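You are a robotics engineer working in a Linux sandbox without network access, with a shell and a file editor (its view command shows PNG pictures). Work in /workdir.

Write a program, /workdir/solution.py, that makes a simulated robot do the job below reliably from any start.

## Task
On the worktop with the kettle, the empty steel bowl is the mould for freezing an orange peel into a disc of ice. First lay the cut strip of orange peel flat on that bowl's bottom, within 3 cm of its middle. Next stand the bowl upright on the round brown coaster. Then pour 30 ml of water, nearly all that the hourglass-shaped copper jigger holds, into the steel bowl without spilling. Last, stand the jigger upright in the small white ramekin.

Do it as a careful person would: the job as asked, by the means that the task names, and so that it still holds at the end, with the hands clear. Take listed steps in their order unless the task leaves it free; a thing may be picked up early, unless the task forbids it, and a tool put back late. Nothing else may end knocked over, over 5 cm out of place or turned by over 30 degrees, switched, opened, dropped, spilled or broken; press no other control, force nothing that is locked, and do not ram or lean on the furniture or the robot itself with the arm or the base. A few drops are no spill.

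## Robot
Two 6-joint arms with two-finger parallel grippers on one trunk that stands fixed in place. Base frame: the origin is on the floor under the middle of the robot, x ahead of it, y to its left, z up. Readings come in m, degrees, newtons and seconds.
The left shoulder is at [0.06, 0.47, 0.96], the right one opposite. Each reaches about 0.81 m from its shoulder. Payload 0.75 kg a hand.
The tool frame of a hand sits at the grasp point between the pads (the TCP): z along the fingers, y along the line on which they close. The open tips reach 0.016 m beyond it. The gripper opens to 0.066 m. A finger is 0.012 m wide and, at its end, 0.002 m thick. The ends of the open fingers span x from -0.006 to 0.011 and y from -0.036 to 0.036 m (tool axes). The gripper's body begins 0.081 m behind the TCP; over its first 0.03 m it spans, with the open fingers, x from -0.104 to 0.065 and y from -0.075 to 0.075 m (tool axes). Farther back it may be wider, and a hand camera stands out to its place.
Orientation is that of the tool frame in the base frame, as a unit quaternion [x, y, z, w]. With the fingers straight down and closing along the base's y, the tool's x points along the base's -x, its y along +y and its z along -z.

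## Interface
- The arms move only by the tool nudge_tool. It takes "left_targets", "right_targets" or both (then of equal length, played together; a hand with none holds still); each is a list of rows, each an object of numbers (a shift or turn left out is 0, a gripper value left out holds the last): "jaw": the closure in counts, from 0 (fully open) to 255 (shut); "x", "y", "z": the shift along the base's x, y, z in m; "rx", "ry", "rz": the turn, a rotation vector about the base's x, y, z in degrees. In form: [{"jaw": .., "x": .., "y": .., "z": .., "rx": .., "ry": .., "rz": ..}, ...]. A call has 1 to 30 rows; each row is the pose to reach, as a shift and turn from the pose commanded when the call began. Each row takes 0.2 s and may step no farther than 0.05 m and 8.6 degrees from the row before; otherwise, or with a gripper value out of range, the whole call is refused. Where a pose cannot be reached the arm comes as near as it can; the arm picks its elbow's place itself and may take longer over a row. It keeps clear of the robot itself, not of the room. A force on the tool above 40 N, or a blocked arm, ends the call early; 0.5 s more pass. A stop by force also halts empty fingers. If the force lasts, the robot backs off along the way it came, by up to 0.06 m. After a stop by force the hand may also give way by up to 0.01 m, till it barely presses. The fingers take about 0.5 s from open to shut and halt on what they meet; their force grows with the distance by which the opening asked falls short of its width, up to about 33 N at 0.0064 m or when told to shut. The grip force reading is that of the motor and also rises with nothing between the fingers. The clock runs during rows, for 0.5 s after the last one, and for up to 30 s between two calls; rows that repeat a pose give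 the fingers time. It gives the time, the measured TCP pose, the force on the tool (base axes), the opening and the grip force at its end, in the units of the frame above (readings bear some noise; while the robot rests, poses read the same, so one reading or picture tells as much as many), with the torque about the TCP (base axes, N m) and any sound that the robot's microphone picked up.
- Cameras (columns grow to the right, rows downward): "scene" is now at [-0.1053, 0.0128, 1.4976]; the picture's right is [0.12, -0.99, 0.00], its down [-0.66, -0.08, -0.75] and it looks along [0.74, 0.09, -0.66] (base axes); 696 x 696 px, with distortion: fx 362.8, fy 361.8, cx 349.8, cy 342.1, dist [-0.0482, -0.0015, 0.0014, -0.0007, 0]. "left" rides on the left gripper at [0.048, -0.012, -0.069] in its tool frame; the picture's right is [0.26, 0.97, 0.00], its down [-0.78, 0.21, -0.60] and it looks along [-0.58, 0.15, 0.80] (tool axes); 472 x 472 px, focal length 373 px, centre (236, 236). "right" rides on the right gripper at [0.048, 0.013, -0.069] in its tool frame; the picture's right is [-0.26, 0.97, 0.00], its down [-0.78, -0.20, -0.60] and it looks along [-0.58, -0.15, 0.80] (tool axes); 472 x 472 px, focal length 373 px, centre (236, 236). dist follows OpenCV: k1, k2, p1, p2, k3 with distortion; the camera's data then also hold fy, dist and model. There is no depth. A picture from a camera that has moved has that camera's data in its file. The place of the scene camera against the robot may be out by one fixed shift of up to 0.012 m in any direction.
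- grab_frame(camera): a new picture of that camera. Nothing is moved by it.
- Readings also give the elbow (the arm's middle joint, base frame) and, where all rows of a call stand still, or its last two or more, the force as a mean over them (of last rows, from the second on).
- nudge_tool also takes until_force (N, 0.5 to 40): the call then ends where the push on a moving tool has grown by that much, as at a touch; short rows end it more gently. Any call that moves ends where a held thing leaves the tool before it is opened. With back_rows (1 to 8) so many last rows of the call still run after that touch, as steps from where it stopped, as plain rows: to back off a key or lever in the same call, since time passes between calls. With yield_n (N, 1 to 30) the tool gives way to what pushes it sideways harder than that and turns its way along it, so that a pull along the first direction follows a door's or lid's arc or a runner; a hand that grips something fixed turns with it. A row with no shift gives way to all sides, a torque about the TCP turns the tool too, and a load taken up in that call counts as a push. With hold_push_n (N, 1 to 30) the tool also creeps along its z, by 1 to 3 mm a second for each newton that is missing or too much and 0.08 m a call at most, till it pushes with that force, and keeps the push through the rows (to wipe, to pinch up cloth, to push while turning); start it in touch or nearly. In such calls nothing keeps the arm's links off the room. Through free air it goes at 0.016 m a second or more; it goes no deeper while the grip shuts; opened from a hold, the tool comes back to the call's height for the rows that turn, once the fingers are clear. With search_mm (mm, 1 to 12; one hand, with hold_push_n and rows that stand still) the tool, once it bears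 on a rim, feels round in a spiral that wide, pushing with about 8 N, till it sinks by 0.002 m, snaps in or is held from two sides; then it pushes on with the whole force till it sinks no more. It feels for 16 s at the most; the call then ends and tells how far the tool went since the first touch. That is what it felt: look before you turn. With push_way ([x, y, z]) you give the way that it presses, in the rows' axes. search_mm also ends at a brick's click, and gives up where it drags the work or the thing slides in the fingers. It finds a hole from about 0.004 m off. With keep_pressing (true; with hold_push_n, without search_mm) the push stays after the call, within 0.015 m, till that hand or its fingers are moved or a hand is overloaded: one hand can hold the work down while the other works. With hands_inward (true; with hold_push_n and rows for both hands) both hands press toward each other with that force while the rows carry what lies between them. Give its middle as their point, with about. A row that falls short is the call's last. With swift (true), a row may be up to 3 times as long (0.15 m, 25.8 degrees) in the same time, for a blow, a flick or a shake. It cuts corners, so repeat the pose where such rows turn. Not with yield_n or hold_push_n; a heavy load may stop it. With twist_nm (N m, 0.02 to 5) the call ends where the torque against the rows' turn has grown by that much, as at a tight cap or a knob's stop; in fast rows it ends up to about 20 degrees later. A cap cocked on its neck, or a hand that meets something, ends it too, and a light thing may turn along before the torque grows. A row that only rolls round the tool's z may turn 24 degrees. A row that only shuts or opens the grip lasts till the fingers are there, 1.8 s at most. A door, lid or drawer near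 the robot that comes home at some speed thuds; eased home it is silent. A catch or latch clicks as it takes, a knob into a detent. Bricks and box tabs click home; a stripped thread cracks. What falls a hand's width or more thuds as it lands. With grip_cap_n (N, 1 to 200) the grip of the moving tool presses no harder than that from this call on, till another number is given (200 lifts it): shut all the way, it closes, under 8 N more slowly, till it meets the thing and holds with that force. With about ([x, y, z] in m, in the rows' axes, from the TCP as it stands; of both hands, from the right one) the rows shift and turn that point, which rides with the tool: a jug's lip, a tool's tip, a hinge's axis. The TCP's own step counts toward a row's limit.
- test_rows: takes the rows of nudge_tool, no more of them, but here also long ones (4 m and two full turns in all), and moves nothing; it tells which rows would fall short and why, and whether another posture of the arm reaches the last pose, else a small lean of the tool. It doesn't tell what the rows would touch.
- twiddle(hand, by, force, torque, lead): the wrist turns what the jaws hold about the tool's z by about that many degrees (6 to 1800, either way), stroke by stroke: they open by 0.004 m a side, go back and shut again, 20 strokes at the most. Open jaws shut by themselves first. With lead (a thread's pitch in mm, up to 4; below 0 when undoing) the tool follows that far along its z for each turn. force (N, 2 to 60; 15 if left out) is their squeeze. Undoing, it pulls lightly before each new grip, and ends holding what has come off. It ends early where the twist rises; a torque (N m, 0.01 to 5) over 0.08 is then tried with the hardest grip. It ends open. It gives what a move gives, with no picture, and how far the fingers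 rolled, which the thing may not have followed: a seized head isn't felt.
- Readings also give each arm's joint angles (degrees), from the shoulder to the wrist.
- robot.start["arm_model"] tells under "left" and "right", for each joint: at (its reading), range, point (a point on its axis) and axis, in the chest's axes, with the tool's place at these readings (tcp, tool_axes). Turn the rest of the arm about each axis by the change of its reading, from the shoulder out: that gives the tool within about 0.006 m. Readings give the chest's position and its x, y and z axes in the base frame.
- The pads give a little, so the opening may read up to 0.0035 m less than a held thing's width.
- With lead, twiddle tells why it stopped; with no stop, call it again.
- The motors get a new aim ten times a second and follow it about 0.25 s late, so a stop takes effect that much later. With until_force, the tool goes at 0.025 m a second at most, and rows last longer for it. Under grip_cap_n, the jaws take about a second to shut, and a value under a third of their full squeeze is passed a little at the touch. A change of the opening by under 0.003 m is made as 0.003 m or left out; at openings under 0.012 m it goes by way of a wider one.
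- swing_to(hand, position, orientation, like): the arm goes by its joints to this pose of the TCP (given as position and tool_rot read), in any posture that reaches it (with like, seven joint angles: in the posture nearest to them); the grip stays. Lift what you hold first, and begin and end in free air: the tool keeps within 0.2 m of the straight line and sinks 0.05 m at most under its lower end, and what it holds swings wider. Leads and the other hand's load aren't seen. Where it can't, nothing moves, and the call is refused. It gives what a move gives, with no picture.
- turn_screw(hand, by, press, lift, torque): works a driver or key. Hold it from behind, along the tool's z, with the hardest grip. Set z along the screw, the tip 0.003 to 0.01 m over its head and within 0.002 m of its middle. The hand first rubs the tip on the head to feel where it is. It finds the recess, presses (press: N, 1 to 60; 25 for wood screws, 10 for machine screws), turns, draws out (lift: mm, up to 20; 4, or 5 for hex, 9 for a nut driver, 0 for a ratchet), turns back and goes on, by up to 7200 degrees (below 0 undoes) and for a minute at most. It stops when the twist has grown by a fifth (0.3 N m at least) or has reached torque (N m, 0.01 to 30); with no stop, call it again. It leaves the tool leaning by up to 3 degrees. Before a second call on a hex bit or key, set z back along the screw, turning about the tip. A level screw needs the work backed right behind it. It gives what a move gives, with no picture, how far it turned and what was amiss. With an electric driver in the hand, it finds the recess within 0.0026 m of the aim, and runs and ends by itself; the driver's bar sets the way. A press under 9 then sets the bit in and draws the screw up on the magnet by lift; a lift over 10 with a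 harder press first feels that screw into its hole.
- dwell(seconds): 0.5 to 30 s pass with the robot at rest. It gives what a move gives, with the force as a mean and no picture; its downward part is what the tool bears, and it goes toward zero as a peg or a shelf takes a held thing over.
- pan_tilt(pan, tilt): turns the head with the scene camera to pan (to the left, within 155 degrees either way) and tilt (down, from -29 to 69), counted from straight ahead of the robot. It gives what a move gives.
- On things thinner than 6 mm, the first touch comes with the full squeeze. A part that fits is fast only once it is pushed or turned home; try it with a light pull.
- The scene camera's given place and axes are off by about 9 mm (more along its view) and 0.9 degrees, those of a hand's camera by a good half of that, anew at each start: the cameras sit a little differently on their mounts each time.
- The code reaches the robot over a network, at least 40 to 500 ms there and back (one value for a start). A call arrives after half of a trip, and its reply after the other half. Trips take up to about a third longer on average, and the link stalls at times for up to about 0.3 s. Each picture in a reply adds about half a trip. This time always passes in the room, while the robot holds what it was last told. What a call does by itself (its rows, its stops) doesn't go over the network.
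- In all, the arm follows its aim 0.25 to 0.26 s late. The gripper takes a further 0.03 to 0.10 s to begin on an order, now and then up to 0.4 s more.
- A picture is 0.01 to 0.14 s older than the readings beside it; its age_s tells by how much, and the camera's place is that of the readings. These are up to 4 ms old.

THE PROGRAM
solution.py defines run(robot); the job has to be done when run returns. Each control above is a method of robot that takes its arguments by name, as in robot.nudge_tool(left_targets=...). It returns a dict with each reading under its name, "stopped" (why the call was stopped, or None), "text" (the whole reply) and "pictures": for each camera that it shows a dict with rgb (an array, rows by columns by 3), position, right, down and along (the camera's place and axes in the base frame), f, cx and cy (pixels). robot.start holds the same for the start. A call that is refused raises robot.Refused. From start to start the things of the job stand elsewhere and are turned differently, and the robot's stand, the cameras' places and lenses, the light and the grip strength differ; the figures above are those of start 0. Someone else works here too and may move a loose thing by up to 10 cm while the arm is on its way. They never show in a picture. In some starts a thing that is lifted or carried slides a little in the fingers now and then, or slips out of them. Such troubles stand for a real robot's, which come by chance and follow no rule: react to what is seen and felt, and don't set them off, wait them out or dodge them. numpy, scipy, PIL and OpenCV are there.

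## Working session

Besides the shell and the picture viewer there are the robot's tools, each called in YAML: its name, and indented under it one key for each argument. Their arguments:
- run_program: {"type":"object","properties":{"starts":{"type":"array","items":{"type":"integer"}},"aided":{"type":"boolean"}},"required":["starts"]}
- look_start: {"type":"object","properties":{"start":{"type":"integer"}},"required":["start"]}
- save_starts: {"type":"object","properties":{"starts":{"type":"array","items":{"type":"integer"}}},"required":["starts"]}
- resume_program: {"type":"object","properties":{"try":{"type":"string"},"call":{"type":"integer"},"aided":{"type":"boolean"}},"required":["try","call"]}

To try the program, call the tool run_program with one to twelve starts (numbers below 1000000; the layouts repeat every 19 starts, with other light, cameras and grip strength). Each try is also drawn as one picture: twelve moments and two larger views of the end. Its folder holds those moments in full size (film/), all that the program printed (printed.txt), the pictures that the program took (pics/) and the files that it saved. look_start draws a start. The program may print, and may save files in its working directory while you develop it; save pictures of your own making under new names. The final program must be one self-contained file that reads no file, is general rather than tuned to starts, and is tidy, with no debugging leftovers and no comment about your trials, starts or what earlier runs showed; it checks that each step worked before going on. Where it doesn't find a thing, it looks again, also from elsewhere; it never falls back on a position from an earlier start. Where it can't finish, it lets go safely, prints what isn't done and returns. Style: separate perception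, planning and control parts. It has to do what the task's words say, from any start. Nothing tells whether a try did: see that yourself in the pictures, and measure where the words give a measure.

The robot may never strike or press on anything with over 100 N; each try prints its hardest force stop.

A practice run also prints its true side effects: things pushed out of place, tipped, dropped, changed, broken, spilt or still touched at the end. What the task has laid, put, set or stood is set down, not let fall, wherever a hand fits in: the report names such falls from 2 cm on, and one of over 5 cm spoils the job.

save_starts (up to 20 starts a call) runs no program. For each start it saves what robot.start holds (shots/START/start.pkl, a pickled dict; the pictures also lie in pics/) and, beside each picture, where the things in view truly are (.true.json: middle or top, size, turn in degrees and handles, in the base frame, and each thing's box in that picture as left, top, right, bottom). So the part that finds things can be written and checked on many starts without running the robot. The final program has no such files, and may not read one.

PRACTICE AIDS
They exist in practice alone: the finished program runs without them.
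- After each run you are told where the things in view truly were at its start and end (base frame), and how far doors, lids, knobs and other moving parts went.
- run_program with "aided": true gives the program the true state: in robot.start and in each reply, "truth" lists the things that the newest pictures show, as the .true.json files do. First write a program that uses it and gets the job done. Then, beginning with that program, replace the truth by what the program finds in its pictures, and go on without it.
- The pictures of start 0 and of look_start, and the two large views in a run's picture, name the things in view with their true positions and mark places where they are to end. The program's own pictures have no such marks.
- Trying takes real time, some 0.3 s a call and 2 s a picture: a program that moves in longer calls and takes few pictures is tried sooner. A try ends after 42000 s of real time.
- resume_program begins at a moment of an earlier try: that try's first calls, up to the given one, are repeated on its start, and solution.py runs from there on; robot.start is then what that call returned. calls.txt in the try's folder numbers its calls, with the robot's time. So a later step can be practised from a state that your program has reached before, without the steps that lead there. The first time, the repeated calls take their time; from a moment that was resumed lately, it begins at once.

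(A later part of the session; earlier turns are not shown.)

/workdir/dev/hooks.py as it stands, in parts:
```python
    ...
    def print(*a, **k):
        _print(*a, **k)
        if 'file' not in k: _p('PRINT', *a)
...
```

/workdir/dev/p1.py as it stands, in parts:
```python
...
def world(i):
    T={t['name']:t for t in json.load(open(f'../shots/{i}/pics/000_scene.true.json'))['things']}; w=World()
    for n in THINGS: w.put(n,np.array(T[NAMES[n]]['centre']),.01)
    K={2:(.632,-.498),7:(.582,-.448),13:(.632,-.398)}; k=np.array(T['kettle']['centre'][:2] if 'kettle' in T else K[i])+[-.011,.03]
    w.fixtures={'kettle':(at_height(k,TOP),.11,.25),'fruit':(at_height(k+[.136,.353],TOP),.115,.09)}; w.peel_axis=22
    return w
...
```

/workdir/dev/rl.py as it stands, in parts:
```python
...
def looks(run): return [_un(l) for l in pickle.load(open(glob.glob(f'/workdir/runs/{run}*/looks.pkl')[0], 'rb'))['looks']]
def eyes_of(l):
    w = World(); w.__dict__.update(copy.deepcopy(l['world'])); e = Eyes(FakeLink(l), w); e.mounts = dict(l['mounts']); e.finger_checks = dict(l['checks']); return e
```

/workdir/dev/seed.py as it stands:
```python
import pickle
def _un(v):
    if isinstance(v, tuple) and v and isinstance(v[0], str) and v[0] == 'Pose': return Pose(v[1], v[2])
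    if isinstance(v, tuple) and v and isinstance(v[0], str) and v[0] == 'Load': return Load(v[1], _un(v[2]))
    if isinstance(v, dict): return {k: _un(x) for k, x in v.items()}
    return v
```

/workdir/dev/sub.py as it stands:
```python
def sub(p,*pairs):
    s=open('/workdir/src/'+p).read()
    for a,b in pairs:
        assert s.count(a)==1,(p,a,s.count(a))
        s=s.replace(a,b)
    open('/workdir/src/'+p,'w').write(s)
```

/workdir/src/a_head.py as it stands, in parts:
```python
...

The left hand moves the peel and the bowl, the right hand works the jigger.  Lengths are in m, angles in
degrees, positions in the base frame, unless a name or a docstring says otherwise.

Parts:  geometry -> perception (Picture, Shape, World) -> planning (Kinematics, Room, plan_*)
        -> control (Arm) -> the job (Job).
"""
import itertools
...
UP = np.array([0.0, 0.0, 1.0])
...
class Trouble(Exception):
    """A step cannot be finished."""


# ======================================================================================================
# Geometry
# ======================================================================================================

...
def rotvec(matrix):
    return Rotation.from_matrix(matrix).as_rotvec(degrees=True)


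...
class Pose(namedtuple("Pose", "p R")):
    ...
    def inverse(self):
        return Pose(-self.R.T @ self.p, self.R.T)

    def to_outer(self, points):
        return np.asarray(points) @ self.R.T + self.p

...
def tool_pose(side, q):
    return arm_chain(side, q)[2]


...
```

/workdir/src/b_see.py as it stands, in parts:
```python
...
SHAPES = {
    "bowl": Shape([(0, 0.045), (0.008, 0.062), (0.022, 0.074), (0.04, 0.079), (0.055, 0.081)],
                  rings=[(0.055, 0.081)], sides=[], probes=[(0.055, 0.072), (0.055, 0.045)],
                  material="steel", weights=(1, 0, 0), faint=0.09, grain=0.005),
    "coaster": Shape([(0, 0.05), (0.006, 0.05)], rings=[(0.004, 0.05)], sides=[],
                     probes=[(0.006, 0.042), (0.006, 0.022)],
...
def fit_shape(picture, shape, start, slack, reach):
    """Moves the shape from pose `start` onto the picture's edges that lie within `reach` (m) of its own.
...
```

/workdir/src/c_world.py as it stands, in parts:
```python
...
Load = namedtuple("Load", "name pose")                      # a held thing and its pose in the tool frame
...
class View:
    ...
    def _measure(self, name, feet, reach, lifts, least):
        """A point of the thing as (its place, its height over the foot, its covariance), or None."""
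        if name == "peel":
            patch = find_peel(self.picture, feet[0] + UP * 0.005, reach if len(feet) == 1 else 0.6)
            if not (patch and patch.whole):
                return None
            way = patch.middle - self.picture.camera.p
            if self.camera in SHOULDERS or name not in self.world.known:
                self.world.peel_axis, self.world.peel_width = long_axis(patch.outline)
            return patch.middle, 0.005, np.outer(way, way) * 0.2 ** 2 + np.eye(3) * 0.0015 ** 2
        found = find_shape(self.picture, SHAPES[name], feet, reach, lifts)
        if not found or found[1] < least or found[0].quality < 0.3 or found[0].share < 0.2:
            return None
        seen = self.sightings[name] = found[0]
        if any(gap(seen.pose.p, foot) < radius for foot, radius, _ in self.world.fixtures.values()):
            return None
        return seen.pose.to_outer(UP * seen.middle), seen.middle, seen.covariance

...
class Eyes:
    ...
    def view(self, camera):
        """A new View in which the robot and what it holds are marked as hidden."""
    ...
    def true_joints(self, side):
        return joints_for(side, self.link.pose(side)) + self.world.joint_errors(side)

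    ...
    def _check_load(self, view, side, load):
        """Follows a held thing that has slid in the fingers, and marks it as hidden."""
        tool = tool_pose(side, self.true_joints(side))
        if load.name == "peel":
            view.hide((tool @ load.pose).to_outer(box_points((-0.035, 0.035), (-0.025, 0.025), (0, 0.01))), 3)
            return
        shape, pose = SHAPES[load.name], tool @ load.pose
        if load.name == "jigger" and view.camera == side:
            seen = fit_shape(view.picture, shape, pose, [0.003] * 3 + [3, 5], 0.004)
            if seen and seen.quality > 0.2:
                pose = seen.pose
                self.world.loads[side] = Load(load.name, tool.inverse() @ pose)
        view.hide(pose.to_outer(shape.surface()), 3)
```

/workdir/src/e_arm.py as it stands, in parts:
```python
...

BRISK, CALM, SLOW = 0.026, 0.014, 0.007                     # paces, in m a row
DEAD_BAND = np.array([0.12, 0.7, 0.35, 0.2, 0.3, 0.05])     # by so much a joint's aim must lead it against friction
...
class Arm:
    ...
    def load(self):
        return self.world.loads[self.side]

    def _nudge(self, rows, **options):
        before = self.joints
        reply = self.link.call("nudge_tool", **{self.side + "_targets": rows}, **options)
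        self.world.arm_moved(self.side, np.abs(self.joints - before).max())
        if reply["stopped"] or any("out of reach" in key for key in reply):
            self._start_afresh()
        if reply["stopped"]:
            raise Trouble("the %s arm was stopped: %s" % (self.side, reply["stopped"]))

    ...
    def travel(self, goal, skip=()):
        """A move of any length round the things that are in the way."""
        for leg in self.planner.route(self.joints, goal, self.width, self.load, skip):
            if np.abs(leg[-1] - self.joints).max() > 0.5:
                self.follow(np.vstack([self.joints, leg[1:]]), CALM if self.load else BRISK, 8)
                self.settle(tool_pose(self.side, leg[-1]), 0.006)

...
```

```bash
cd /workdir; cat dev/g3.py dev/p1.py dev/lib.py dev/rl.py dev/x5.py; cat runs/012_start12/dev.txt | head -150
```

```text
from p1 import *
for i in range(19):
    w = world(i); w.put('bowl', w.foot('coaster'), .01); side = 'right'
    P = Planner(w, side); q = joints_for(side, P.rest()); t0 = time.time()
    p = P.jigger_pick(q, 76)
    if p is None: side = 'left'; P = Planner(w, side); q = joints_for(side, P.rest()); p = P.jigger_pick(q, 76)
    t1 = time.time() - t0
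    load = Load('jigger', hold_for(p.poses[-1], w.foot('jigger'))); w.known.discard('jigger'); q = joints_for(side, p.poses[-1])
    pl = P.pour(load, q, 76)
    J = [t @ facing(load.pose) for t in pl.poses]; phi = heading(J[0].R.T @ J[-1].R[:, 2])
    lips = np.array([j.to_outer(JIGGER.radius * level(phi) + UP * JIGGER.height) for j in J]) - w.foot('bowl')
    Q = np.array([joints_for(side, t) for t in pl.poses])
    print(i, side, '%.1fs cost %.1f pitch %.0f phi %.0f psi %.0f' % (t1, pl.cost, np.degrees(np.arcsin(-p.poses[0].R[2, 2])), phi, heading(-J[0].R.T @ lips[0]) - phi), (lips[5::2, 2] * 1000).round(), Q[0].round(), Q[-1].round(), 'room %.0f step %.0f' % (joint_room(Q), np.abs(np.diff(Q, axis=0)).max()))
from lib import *
np.set_printoptions(suppress=True,linewidth=200,precision=0)
print([round(water_in_jigger(h),1) for h in (.098,.103,.108,.115)],[(t,round(water_in_jigger(JIGGER.height,t),1)) for t in (40,60,66,70,73.5,76,79.5)],tilt_to_keep(5))
def world(i):
    T={t['name']:t for t in json.load(open(f'../shots/{i}/pics/000_scene.true.json'))['things']}; w=World()
    for n in THINGS: w.put(n,np.array(T[NAMES[n]]['centre']),.01)
    K={2:(.632,-.498),7:(.582,-.448),13:(.632,-.398)}; k=np.array(T['kettle']['centre'][:2] if 'kettle' in T else K[i])+[-.011,.03]
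    w.fixtures={'kettle':(at_height(k,TOP),.11,.25),'fruit':(at_height(k+[.136,.353],TOP),.115,.09)}; w.peel_axis=22
    return w
def plan_all(w,verbose=True):
    L,R=Planner(w,'left'),Planner(w,'right'); out=[]; t0=time.time()
    def go(P,q,plan,tag,width,load,skip=(),at=-1):
        if plan is None: raise Trouble(' '.join(out)+' NO '+tag)
        try: legs=P.route(q,plan.poses[0],width,load,skip)
        except Trouble: raise Trouble(' '.join(out)+' NOROUTE '+tag)
        zmax=max(tool_pose(P.side,x).p[2] for x in np.vstack(legs)); q=joints_for(P.side,plan.poses[at])
        out.append('%s %.0f/%d/%.2f %s'%(tag,plan.cost,len(legs),zmax,q[3:].round().astype(int)) if verbose else '%s %.0f'%(tag,plan.cost)); return q
    q=joints_for('left',L.rest()); p=L.peel_pick(q); q=go(L,q,p,'pp',.064,None,at=0)
    load=Load('peel',hold_for(p.poses[1],w.foot('peel'))); p=L.peel_lay(load,q); q=go(L,q,p,'pl',.04,load,at=0)
    p=L.bowl_pick(q); q=go(L,q,p,'bp',.04,None); load=Load('bowl',hold_for(p.poses[1],w.foot('bowl'))); q=joints_for('left',p.poses[1].shifted(UP*.035)); w.known.discard('bowl')
    p=L.bowl_stand(load,q); q=go(L,q,p,'bs',.003,load); w.put('bowl',(p.poses[1]@load.pose).p,.01); L.route(q,L.rest(),.04,None)
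    q=joints_for('right',R.rest()); p=R.jigger_pick(q,76)
    if p is None: R=L; q=joints_for('left',R.rest()); p=R.jigger_pick(q,76); out.append('LEFT')
    q=go(R,q,p,'jp',.052,None); load=Load('jigger',hold_for(p.poses[-1],w.foot('jigger'))); q=joints_for(R.side,p.poses[-1].shifted(UP*.03)); w.known.discard('jigger')
    p=R.pour(load,q,76); go(R,q,p,'po',.024,load); q=joints_for(R.side,p.poses[0])
    p=R.jigger_stand(load,q); q=go(R,q,p,'js',.024,load); w.put('jigger',w.foot('ramekin'),.01); R.route(q,R.rest(),.052,None)
    return ' '.join(out)+' %.1fs'%(time.time()-t0)
if __name__=='__main__':
  for i in range(19):
    try: print(i,plan_all(world(i)))
    except Trouble as e: print(i,'FAIL',e)
import sys, os, pickle, glob, json, time
for _f in sorted(glob.glob('/workdir/src/[a-f]_*.py')): exec(compile(open(_f).read(), _f, 'exec'))
from mont import mont
NAMES = {'bowl': 'steel cube bowl', 'coaster': 'coaster', 'ramekin': 'ramekin', 'jigger': 'tall copper jigger', 'peel': 'orange peel'}
def load(run): return pickle.load(open(f'/workdir/runs/{run}/log.pkl', 'rb'))['log']
def read_pose(r, k): return Pose(np.array(r[k + '_position']), Rotation.from_quat(r[k + '_tool_rot']).as_matrix())
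def draw(im, pic, shape, pose, col=(0, 255, 0), z=1):
    pts, _ = shape.outline(pose.to_inner(pic.camera.p), 0.1 * shape.radius)
    for u in pic.project(pose.to_outer(pts)):
        if np.abs(u).max() < 5000: cv2.circle(im, tuple((((u + .5) * z - .5) * 16).astype(int)), 14, col, -1, cv2.LINE_AA, 4)
from lib import *
exec(open('/workdir/dev/seed.py').read())
import copy
class FakeLink(Link):
    def __init__(self, l): self.readings, self.pic = l['readings'], l['pic']
    def picture(self, camera): return self.pic
def looks(run): return [_un(l) for l in pickle.load(open(glob.glob(f'/workdir/runs/{run}*/looks.pkl')[0], 'rb'))['looks']]
def eyes_of(l):
    w = World(); w.__dict__.update(copy.deepcopy(l['world'])); e = Eyes(FakeLink(l), w); e.mounts = dict(l['mounts']); e.finger_checks = dict(l['checks']); return e
def run(robot):
    global LIP_RADIUS
    job = _S['job'] = seeded(robot); arm, left = job.arms['right'], job.arms['left']
    b = job.world.foot('bowl'); hold = facing(arm.load.pose)
    LIP_RADIUS = 0.0466
    course, fall = pouring_course(hold, 75, -60, -15)
    poses = [Pose(b, about_z(43)) @ t for t in course]
    mount = job.eyes.mounts['left']; R = pointing(-72, 80)
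    left.travel(Pose(b + [0.0, 0, 0.02] - R @ mount.to_outer(unit([0, -0.25, 1]) * 0.3), R))
    arm.travel(poses[0])
    def go(ps, pace, stride=24): arm.follow(np.array([arm.joints] + [joints_for('right', p) for p in ps]), pace, stride)
    go(poses[:6], CALM, 5); arm.settle(poses[5], 0.003); job.link.picture('left')
    go(poses[6:], 0.04); t0 = job.link.readings['time']
    for k in range(30):
        r = job.link.call('grab_frame', camera='left'); T = {t['name']: t for t in r.get('truth', [])}
        p, bw = T.get('orange peel', {}), T.get('steel cube bowl', {})
        _p(k, '%.1f' % (job.link.readings['time'] - t0), p.get('centre'), p.get('top_z'), p.get('corners'), p.get('tilt'), '|', bw.get('centre'), bw.get('yaw'), bw.get('tilt'))
        if k % 2: job.link.call('dwell', seconds=0.5)
    job.link.picture('scene')
[0 0s] >> survey
[2 1s]    put jigger [ 0.372 -0.187  0.957] was None
[2 1s] look scene ('jigger',) j(-1 -15) | jW:0.62/0.96/1.00
[3 1s] look left ()  | d(-0 -6 3)(-2.1 -0.5 -2.2) je(-0.1 -0.2 -0.2 -1.1 -1.5 1.7) | 
[5 6s]    travel left [0.28  0.498 1.16 ] err (-2 1 -4) q [  8. -24.  95.  -1. 108.   8.]
[6 6s] look right ()  | d(1 -6 1)(-1.9 -0.4 3.8) je(0.2 -0.0 -0.0 -2.0 -0.4 -4.2) | 
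[7 8s]    travel right [ 0.28  -0.498  1.16 ] err (1 1 0) q [ -7. -24.  94.   0. 108.  -7.]
[9 8s]    put peel [0.38  0.121 0.915] was None
[9 8s]    put bowl [0.506 0.322 0.969] was None
[9 8s]    put coaster [0.443 0.076 0.918] was None
[9 8s]    put jigger [ 0.373 -0.189  0.966] was None
[9 8s]    put ramekin [ 0.556 -0.119  0.959] was None
[9 8s] look scene ('peel', 'bowl', 'coaster', 'jigger', 'ramekin') p(-3 -10) b(-2 -8) c(-5 -11) j(-4 -15) r(-5 -14) | bW:0.57/0.92/1.00 cW:0.62/0.96/1.00 jW:0.62/0.97/1.00 rW:0.42/0.79/1.00
[9 8s] >> lay_peel
[10 14s]    jaws (0.066,) 0.066 0.0
[12 17s]    travel left [0.25  0.283 1.135] err (2 -2 -1) q [-48. -33. 110.   4.  76.  -9.]
[13 17s] look left ('peel', 'bowl', 'coaster') p(6 -4) b(7 -3) c(4 -4) r(3 -7) | d(-0 -1 -0)(-0.4 0.1 0.1) je(-0.2 -0.2 -0.1 -1.2 -1.7 1.5) | b:0.39/0.79/0.40 c:0.59/0.93/1.00 r:0.40/0.87/0.56
[13 17s] >> pick_peel
[14 19s]    jaws (0.064,) 0.066 0.2
[16 24s]    travel left [0.386 0.126 0.991] err (0 1 -4) q [-47.  24.  71.   0.  86. -71.]
[17 24s] look scene ('peel',) b(7 -3) c(4 -4) j(5 -8) r(3 -7) | j:0.61/0.96/1.00 c:0.57/0.97/0.65 r:0.41/0.80/1.00 b:0.14/0.74/0.24
[18 24s] look left ('peel',) p(5 -4) c(4 -4) | d(1 -1 -2)(-0.1 0.0 -0.0) je(-0.2 0.0 -0.1 -1.3 -2.0 1.6) | c:0.53/0.96/0.53 b:0.12/0.63/0.18
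[19 26s]    glide left [0.385 0.126 0.972] err (0 -1 0) 0.3
[20 26s] look left ('peel',) p(5 -4) c(3 -5) | d(-0 0 0)(-0.1 0.2 -0.1) je(-0.2 0.0 -0.1 -1.5 -2.0 1.8) | c:0.54/0.97/0.52 b:-
[22 29s]    glide left [0.385 0.126 0.938] err (-1 -1 -1) 0.4
[29 35s]    lower True err (0 -0 0)
[30 38s]    jaws (np.float64(0.026248078973135396), 7) 0.033 4.0
[32 41s] !!! time: 40.8 | left_position: [0.3841, 0.1383, 0.9461] | left_tool_rot: [-0.206, 0.978, 0.026, 0.001] | left_ft_force: [6.0, -7.0, 3.2] | left_wrist_torque: [0.27, 0.28, 0.04] | left_width: 0.0244 | left_gripper_force: 1.5 | left_joint angles: [46.3, 24.6, 0.0, 77.4, -1.6, 80.5, 70.4] | left_elbow: [0.1841, 0.3401, 1
[32 41s] PRINT Trouble: the left arm was stopped: stopped in row 4 (left hand): the held thing left the tool; the commanded pose is now the measured one
[32 41s] >> recover
[35 44s]    glide left [0.384 0.129 0.986] err (0 -0 -0) 0.3
[35 44s] >> lay_peel
[40 52s]    travel left [0.515 0.327 1.008] err (2 -1 0) q [-17.  24.  67.  -0.  89. -70.]
[41 52s]    put bowl [0.459 0.266 0.968] was [0.515 0.327 0.91 ]
[41 52s] look scene ('bowl',) b(7 -2) c(3 -5) j(4 -8) r(2 -8) | held tilt 0.3 true None err (9 -3 9) | j:0.61/0.96/1.00 c:0.69/0.99/1.00 b:- bW:0.55/0.91/0.86 r:0.42/0.80/1.00
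[42 52s] look left ('bowl',)  | d(0 -0 0)(-0.0 -0.2 -0.5) je(-0.2 0.0 -0.1 -1.4 -2.1 2.2) | held tilt 0.5 true None err (9 -4 9) | bW:-
[45 58s]    travel left [0.462 0.267 1.008] err (-1 -1 1) q [-27.  18.  76.  -0.  86. -64.]
[46 58s] look scene ('bowl',) b(7 -2) c(4 -5) j(4 -9) r(3 -8) | held tilt 0.2 true None err (8 -3 9) | j:0.62/0.97/1.00 c:0.69/0.99/1.00 b:0.47/0.88/0.81 r:0.41/0.79/1.00
[47 58s] look left ('bowl',)  | d(0 0 0)(0.0 0.0 0.0) je(-0.2 0.0 -0.1 -1.4 -2.1 2.0) | held tilt 0.2 true None err (8 -3 9) | b:0.22/0.73/0.14 bW:0.20/0.74/0.14
[49 60s]    glide left [0.462 0.267 1.008] err (-0 -1 0) 0.3
[52 64s]    glide left [0.462 0.267 0.944] err (0 -1 0) 0.2
[53 64s] look scene ('bowl',) b(7 -2) c(4 -5) j(4 -9) r(3 -8) | held tilt 0.1 true None err (8 -3 9) | j:0.61/0.97/1.00 c:0.69/0.99/1.00 b:0.49/0.93/0.54 r:0.41/0.79/1.00
[58 69s]    lower True err (0 -1 3)
[58 69s] >> let_go
[58 69s]    put peel [0.462 0.266 0.92 ] was None
[59 72s]    jaws (np.float64(0.05174679828855899),) 0.0513 0.0
[62 77s]    glide left [0.462 0.266 1.012] err (1 1 5) 0.1
[63 78s]    jaws (0.066,) 0.066 0.1
[64 78s] look left ('peel', 'bowl') b(7 -2) | d(-0 0 0)(0.0 -0.0 -0.1) je(-0.2 -0.0 -0.1 -1.3 -2.1 2.0) | b:0.41/0.95/0.34
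[64 78s] >> find
[65 78s] look scene ('peel',) p(12 -0) b(7 -3) c(4 -6) j(4 -9) r(3 -9) | j:0.62/0.97/1.00 c:0.69/0.99/1.00 b:0.45/0.88/0.76 r:0.41/0.79/1.00
[65 78s] >> stand_bowl
[65 78s] >> find
[66 78s] look scene ('bowl',) p(12 -0) b(7 -3) c(4 -6) j(4 -9) r(3 -9) | j:0.62/0.97/1.00 c:0.69/0.99/1.00 b:0.45/0.87/0.76 r:0.41/0.80/1.00
[66 78s] >> pick_bowl
[67 81s]    jaws (0.04,) 0.04 0.1
[68 83s]    travel left [0.387 0.304 1.012] err (1 -1 3) q [-27.  -2. 101.   1.  74. -90.]
[69 83s] look scene ('bowl',) p(12 -0) b(7 -3) c(4 -6) j(4 -9) r(3 -9) | j:0.62/0.97/1.00 c:0.69/0.99/1.00 b:0.47/0.88/0.67 r:0.42/0.81/1.00
[70 83s] look left ('bowl',) b(6 -3) | d(-1 0 -0)(0.0 0.6 0.7) je(-0.2 0.1 -0.2 -1.5 -1.5 1.4) | b:0.38/0.98/0.20
[71 86s]    glide left [0.388 0.304 0.993] err (-2 -0 1) 0.7
[72 86s] look left ('bowl',) b(6 -3) | d(-0 -0 0)(-0.1 0.1 0.1) je(-0.2 0.1 -0.2 -1.6 -1.5 1.4) | b:0.30/1.00/0.20
[74 89s]    glide left [0.391 0.302 0.957] err (0 0 -0) 0.2
[75 93s]    jaws (0, 7) 0.0032 8.1
[76 94s]    jaws (0,) 0.0027 32.8
[78 96s]    glide left [0.391 0.303 0.983] err (0 -1 1) 0.3
[79 96s] look scene ('coaster',) c(3 -6) j(3 -9) r(2 -9) | held tilt 0.2 true 2 err (10 5 -3) | j:0.61/0.96/1.00 c:0.69/0.99/1.00 r:0.41/0.80/1.00
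[81 101s]    travel left [0.399 0.141 0.989] err (-1 0 -1) q [-44.  19.  79.  -1.  77. -86.]
[82 101s] look scene ('coaster',) j(3 -9) r(2 -9) | held tilt 0.5 true 2 err (11 2 -1) | j:0.61/0.96/1.00 c:- cW:- r:0.41/0.80/1.00
[87 106s]    glide left [0.399 0.141 0.975] err (1 -1 1) 0.3
[98 116s]    lower True err (-0 1 -1)
[98 116s] >> let_go
[98 116s]    put bowl [0.453 0.083 0.916] was None
[99 119s]    jaws (0.025,) 0.025 0.1
[101 122s]    glide left [0.395 0.146 1.013] err (0 -0 1) 0.3
[102 122s] look left ('bowl',)  | d(0 -0 0)(-0.1 -0.1 0.0) je(-0.2 0.1 -0.3 -1.7 -1.8 1.6) | b:0.38/0.95/0.13 bW:0.35/0.98/0.12 c:-
[103 124s]    jaws (0.066,) 0.066 0.1
[106 131s]    travel left [0.385 0.123 1.074] err (1 1 1) q [-47.  24.  53.   0. 101.  -2.]
[107 131s] look left ('bowl', 'coaster') b(3 -7) r(2 -8) | d(0 -1 -0)(-0.4 0.2 0.2) je(-0.0 0.1 -0.3 -2.0 -1.9 1.5) | b:0.56/0.89/0.79 cW:- r:0.46/0.82/1.00
[109 136s]    travel left [0.28  0.498 1.16 ] err (-3 1 3) q [  8. -24.  94.  -1. 108.   8.]
[109 136s] >> find
[110 136s] look scene ('bowl',) b(4 -7) j(3 -9) r(2 -9) | j:0.61/0.97/1.00 b:0.64/0.93/1.00 r:0.42/0.81/1.00
[111 136s] look scene ('bowl', 'coaster') b(4 -6) j(3 -9) r(2 -9) | j:0.61/0.96/1.00 b:0.63/0.93/1.00 cW:- r:0.41/0.80/1.00
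[111 136s] >> pour_water
[111 136s] >> stand_bowl
[111 136s] >> find
[112 136s] look scene ('bowl',) b(4 -6) j(3 -9) r(2 -9) | j:0.61/0.96/1.00 b:0.62/0.93/1.00 r:0.41/0.80/1.00
[112 136s] >> pick_jigger
[112 136s] >> find
[113 136s] look scene ('jigger',) b(4 -6) j(3 -9) r(2 -9) | j:0.61/0.96/1.00 b:0.62/0.93/1.00 r:0.40/0.79/1.00
[114 140s]    travel left [0.28  0.498 1.16 ] err (0 1 1) q [  8. -24.  94.  -0. 108.   7.]
[115 141s]    jaws (0.066,) 0.066 0.0
[117 145s]    travel right [ 0.281 -0.258  1.136] err (1 3 -4) q [ 47. -26. 106.  -4.  73.   9.]
[118 145s] look right ('jigger', 'ramekin') j(3 -7) r(3 -7) | d(-2 -6 -3)(-1.6 0.4 0.4) je(-0.1 -0.3 0.3 -2.3 0.9 -4.9) | j:0.59/0.95/1.00 r:0.38/0.79/1.00
[119 147s]    jaws (0.066,) 0.066 0.0
[120 149s]    travel right [ 0.351 -0.188  1.074] err (1 -0 -1) q [44.  8. 78.  0. 92.  1.]
[121 149s] look right ('jigger',) b(4 -4) j(3 -7) r(3 -7) | d(1 -1 -0)(0.1 0.3 0.2) je(-0.4 -0.2 0.2 -2.0 0.9 -5.1) | j:0.22/0.47/1.00 r:0.42/0.78/1.00 b:0.34/0.73/0.38
[121 149s]    water height 0.10425000000000001
[122 151s]    jaws (0.066,) 0.066 0.1
[123 152s]    travel right [ 0.338 -0.197  1.08 ] err (1 1 1) q [45. -0. 87. -0. 84.  1.]
[124 152s] look right ('jigger',) b(4 -5) j(2 -7) r(2 -7) | d(-0 -1 -0)(-0.2 0.1 0.1) je(-0.4 -0.2 0.2 -2.0 1.0 -5.2) | j:0.39/0.69/1.00 r:0.36/0.68/1.00 b:0.37/0.80/0.41
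[124 152s]    water height 0.10400000000000001
[124 152s] WATER 36.30609799990094
[124 152s] PRINT water 36.30609799990094
[125 154s]    jaws (0.052,) 0.052 0.0
[128 160s]    travel right [ 0.316 -0.196  1.012] err (3 -0 -0) q [ 64. -16. 131. -60.  39.  85.]
[129 160s] look scene ('jigger',) b(4 -5) j(2 -7) r(2 -7) | j:0.59/0.96/0.85 b:0.61/0.93/1.00 r:0.39/0.77/1.00
[130 160s] look right ('jigger',) j(2 -7) | d(-0 -0 -1)(0.1 0.2 -0.2) je(-0.4 -0.2 0.2 -1.8 0.8 -4.9) | j:0.45/0.88/0.80 c:-
[131 162s]    glide right [ 0.315 -0.196  1.012] err (0 -1 -1) 0.4
[133 165s]    glide right [ 0.345 -0.186  0.988] err (-1 -1 -1) 0.5
[134 165s] look right ('jigger',) j(1 -7) | d(-0 -0 -0)(-0.2 -0.0 0.1) je(-0.4 -0.2 0.3 -2.0 0.8 -4.9) | j:0.52/0.89/0.84
[136 168s]    glide right [ 0.37  -0.177  0.966] err (1 0 -0) 0.2
[137 168s] look right ('jigger',) j(1 -7) | d(-0 0 -2)(0.0 0.2 -0.1) je(-0.4 0.0 0.3 -1.9 0.7 -4.8) | j:0.50/0.84/0.66
[138 169s]    glide right [ 0.37  -0.176  0.966] err (1 1 -1) 0.3
[139 172s]    jaws (0, 7) 0.0243 9.1
[140 174s]    jaws (0,) 0.0237 31.6
[142 176s]    glide right [ 0.37  -0.176  0.986] err (1 1 0) 0.4
[143 176s] look right ()  | d(-0 0 0)(0.1 0.0 -0.1) je(-0.4 -0.1 0.2 -1.9 0.8 -4.7) | held tilt 2.1 true 1 err (2 -7 2) | 
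[148 186s]    travel right [0.407 0.105 1.069] err (1 0 1) q [60. 32. 57. -6. 36.  7.]
[149 186s] look scene ('bowl',) b(3 -5) | held tilt 0.1 true 2 err (7 -7 5) | b:0.41/0.92/0.55
[150 186s] look right ('bowl',)  | d(0 -1 -2)(-0.6 -0.2 0.1) je(-0.4 -0.1 0.2 -2.2 1.2 -5.0) | held tilt 1.4 true 2 err (7 -8 3) | bW:-
[154 191s] look right ('bowl',) b(3 -5) | d(-3 2 -1)(-0.1 0.4 0.3) je(-0.1 -0.0 0.1 -2.1 1.3 -4.6) | held tilt 25.0 true 25 err (5 -6 3) | bW:0.45/0.99/0.23
[155 191s] look scene ('bowl',)  | held tilt 25.0 true 25 err (5 -6 3) | b:- bW:- c:-
[163 204s] look right ()  | d(-0 0 0)(0.2 0.7 -0.1) je(-0.1 -0.0 0.1 -1.8 1.3 -4.1) | held tilt 60.9 true 61 err (7 -7 5) | 
[166 208s] look right ()  | d(-0 0 0)(0.0 -0.3 0.2) je(-0.1 -0.0 0.0 -2.0 1.4 -4.4) | held tilt 68.5 true 70 err (8 -6 3) | 
[176 226s] >> stand_jigger
[179 232s]    travel right [ 0.508 -0.138  1.032] err (-1 -2 0) q [ 44.  12.  96. -47.  28.  60.]
[180 232s] look scene ('ramekin',) b(2 -5) r(1 -8) | held tilt 0.2 true 2 err (3 -7 4) | b:0.58/0.91/1.00 r:0.29/0.77/0.55
[181 232s] look right ('ramekin',)  | d(0 -0 0)(-0.5 -0.3 0.3) je(-0.1 -0.0 0.0 -2.4 1.3 -4.9) | held tilt 0.9 true 2 err (4 -7 5) | rW:0.12/0.30/0.52
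[184 237s]    glide right [ 0.574 -0.116  1.031] err (1 -0 -1) 0.2
[185 237s] look right ('ramekin',)  | d(1 1 3)(0.3 -0.4 0.2) je(-0.1 -0.1 -0.1 -2.5 0.9 -4.6) | held tilt 0.2 true 3 err (5 -7 8) | rW:0.15/0.60/0.17
[186 237s] look scene ('ramekin',) b(2 -5) r(1 -8) | held tilt 0.2 true 3 err (5 -7 8) | b:0.59/0.92/1.00 r:0.29/0.66/0.56
[188 240s]    glide right [ 0.574 -0.116  1.016] err (-1 -0 -2) 0.4
[205 256s]    lower True err (-1 -1 6)
[205 256s] >> let_go
[205 256s]    put jigger [ 0.573 -0.116  0.924] was None
[206 258s]    jaws (0.046,) 0.046 0.0
[208 260s]    glide right [ 0.573 -0.117  0.99 ] err (0 1 -1) 0.3
[211 264s]    glide right [ 0.516 -0.135  1.033] err (1 1 2) 0.4
[212 264s] look right ('jigger', 'ramekin') j(0 -9) | d(-0 -0 -2)(-0.3 0.2 0.0) je(-0.1 0.1 0.1 -2.3 1.2 -4.7) | j:0.33/0.86/0.71 r:0.08/0.36/0.34 rW:0.15/0.38/0.46
[215 271s]    travel right [ 0.28  -0.498  1.16 ] err (-2 1 -1) q [ -7. -24.  95.   0. 108.  -7.]
[216 271s] look scene ('jigger', 'ramekin') b(2 -5) j(2 -8) r(0 -8) | b:0.59/0.93/1.00 j:0.33/0.75/1.00 r:0.32/0.65/0.74
[216 271s] PRINT Done.
```

```bash
cd /workdir/dev; cat sub.py; cat > e1.py <<'EOF'
from sub import sub
sub('a_head.py',
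('''The left hand moves the peel and the bowl, the right hand works the jigger.  Lengths are in m, angles in
degrees, positions in the base frame, unless a name or a docstring says otherwise.

Parts:  geometry -> perception (Picture, Shape, World) -> planning (Kinematics, Room, plan_*)
        -> control (Arm) -> the job (Job).
''', '''The left hand moves the peel and the bowl; the jigger is worked by the hand that reaches it better.
Lengths are in m, angles in degrees and positions in the base frame, unless a docstring says otherwise.

Parts:  geometry -> perception (Picture, Shape, World, View, Eyes) -> planning (Planner)
        -> control (Link, Arm) -> the job (Job).
'''),
('''    """A step cannot be finished."""
''', '''    """A step cannot be finished."""


class Halted(Trouble):
    """The robot has ended a move early."""
'''))
sub('c_world.py',
('''        if not found or found[1] < least or found[0].quality < 0.3 or found[0].share < 0.2:
            return None
''', '''        if not found or found[1] < least or found[0].quality < 0.3:
            return None
        if found[0].share < (0.12 if reach < 0.06 and found[0].quality > 0.85 else 0.2):
            return None
'''),
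('''        if load.name == "jigger" and view.camera == side:
            seen = fit_shape(view.picture, shape, pose, [0.003] * 3 + [3, 5], 0.004)
            if seen and seen.quality > 0.2:
                pose = seen.pose
                self.world.loads[side] = Load(load.name, tool.inverse() @ pose)
''', '''        seen = None
        if load.name == "jigger" and view.camera == side:
            seen = fit_shape(view.picture, shape, pose, [0.003] * 3 + [3, 5], 0.004)
        elif load.name == "bowl" and view.camera == "scene":
            seen = fit_shape(view.picture, shape, pose, [0.01, 0.01, 0.002, 3, 3], 0.015)
        if seen and seen.quality > (0.2 if load.name == "jigger" else 0.6):
            pose = seen.pose
            self.world.loads[side] = Load(load.name, tool.inverse() @ pose)
'''))
sub('e_arm.py',
('raise Trouble("the %s arm was stopped: %s"', 'raise Halted("the %s arm was stopped: %s"'),
('BRISK, CALM, SLOW = 0.026, 0.014, 0.007                     # paces', 'QUICK, BRISK, CALM, SLOW = 0.04, 0.026, 0.018, 0.007        # paces'),
('CALM if self.load else BRISK, 8)', 'CALM if self.load else BRISK, 10)'))
EOF
python3 e1.py; cat > t1.py <<'EOF'
from rl import *
L = looks('012')
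for l in L:
    if l['call'] in (79, 82):
        e = eyes_of(l); w = e.world; tool = tool_pose('left', e.true_joints('left')); P0 = tool @ w.loads['left'].pose
        v = e.view('scene'); seen = fit_shape(v.picture, SHAPES['bowl'], P0, [0.01, 0.01, 0.002, 3, 3], 0.015)
        t = l['truth']['steel cube bowl']
        print(l['call'], seen.quality, seen.share, ((P0.to_outer(UP*.0275) - t['centre']) * 1000).round(), ((seen.pose.to_outer(UP*.0275) - t['centre']) * 1000).round(), rotvec(seen.pose.R @ P0.R.T).round(1), t)
EOF
python3 t1.py
```

```text
def sub(p,*pairs):
    s=open('/workdir/src/'+p).read()
    for a,b in pairs:
        assert s.count(a)==1,(p,a,s.count(a))
        s=s.replace(a,b)
    open('/workdir/src/'+p,'w').write(s)
79 0.8895062337677572 0.5673076923076923 [10.  5. -3.] [10. -2. -3.] [-0.5 -1.  -0. ] {'name': 'steel cube bowl', 'centre': [0.451, 0.26, 0.971], 'size': [0.164, 0.16, 0.055], 'yaw': 116.0, 'tilt': 2, 'foot_top_z': [0.94, 1.002], 'at': 79}
82 0.9150524691880216 0.5865384615384616 [11.  2. -1.] [ 7. -5. -1.] [-0.9 -0.6  0. ] {'name': 'steel cube bowl', 'centre': [0.441, 0.08, 0.974], 'size': [0.164, 0.16, 0.055], 'yaw': 96.0, 'tilt': 2, 'foot_top_z': [0.942, 1.006], 'at': 82}
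```

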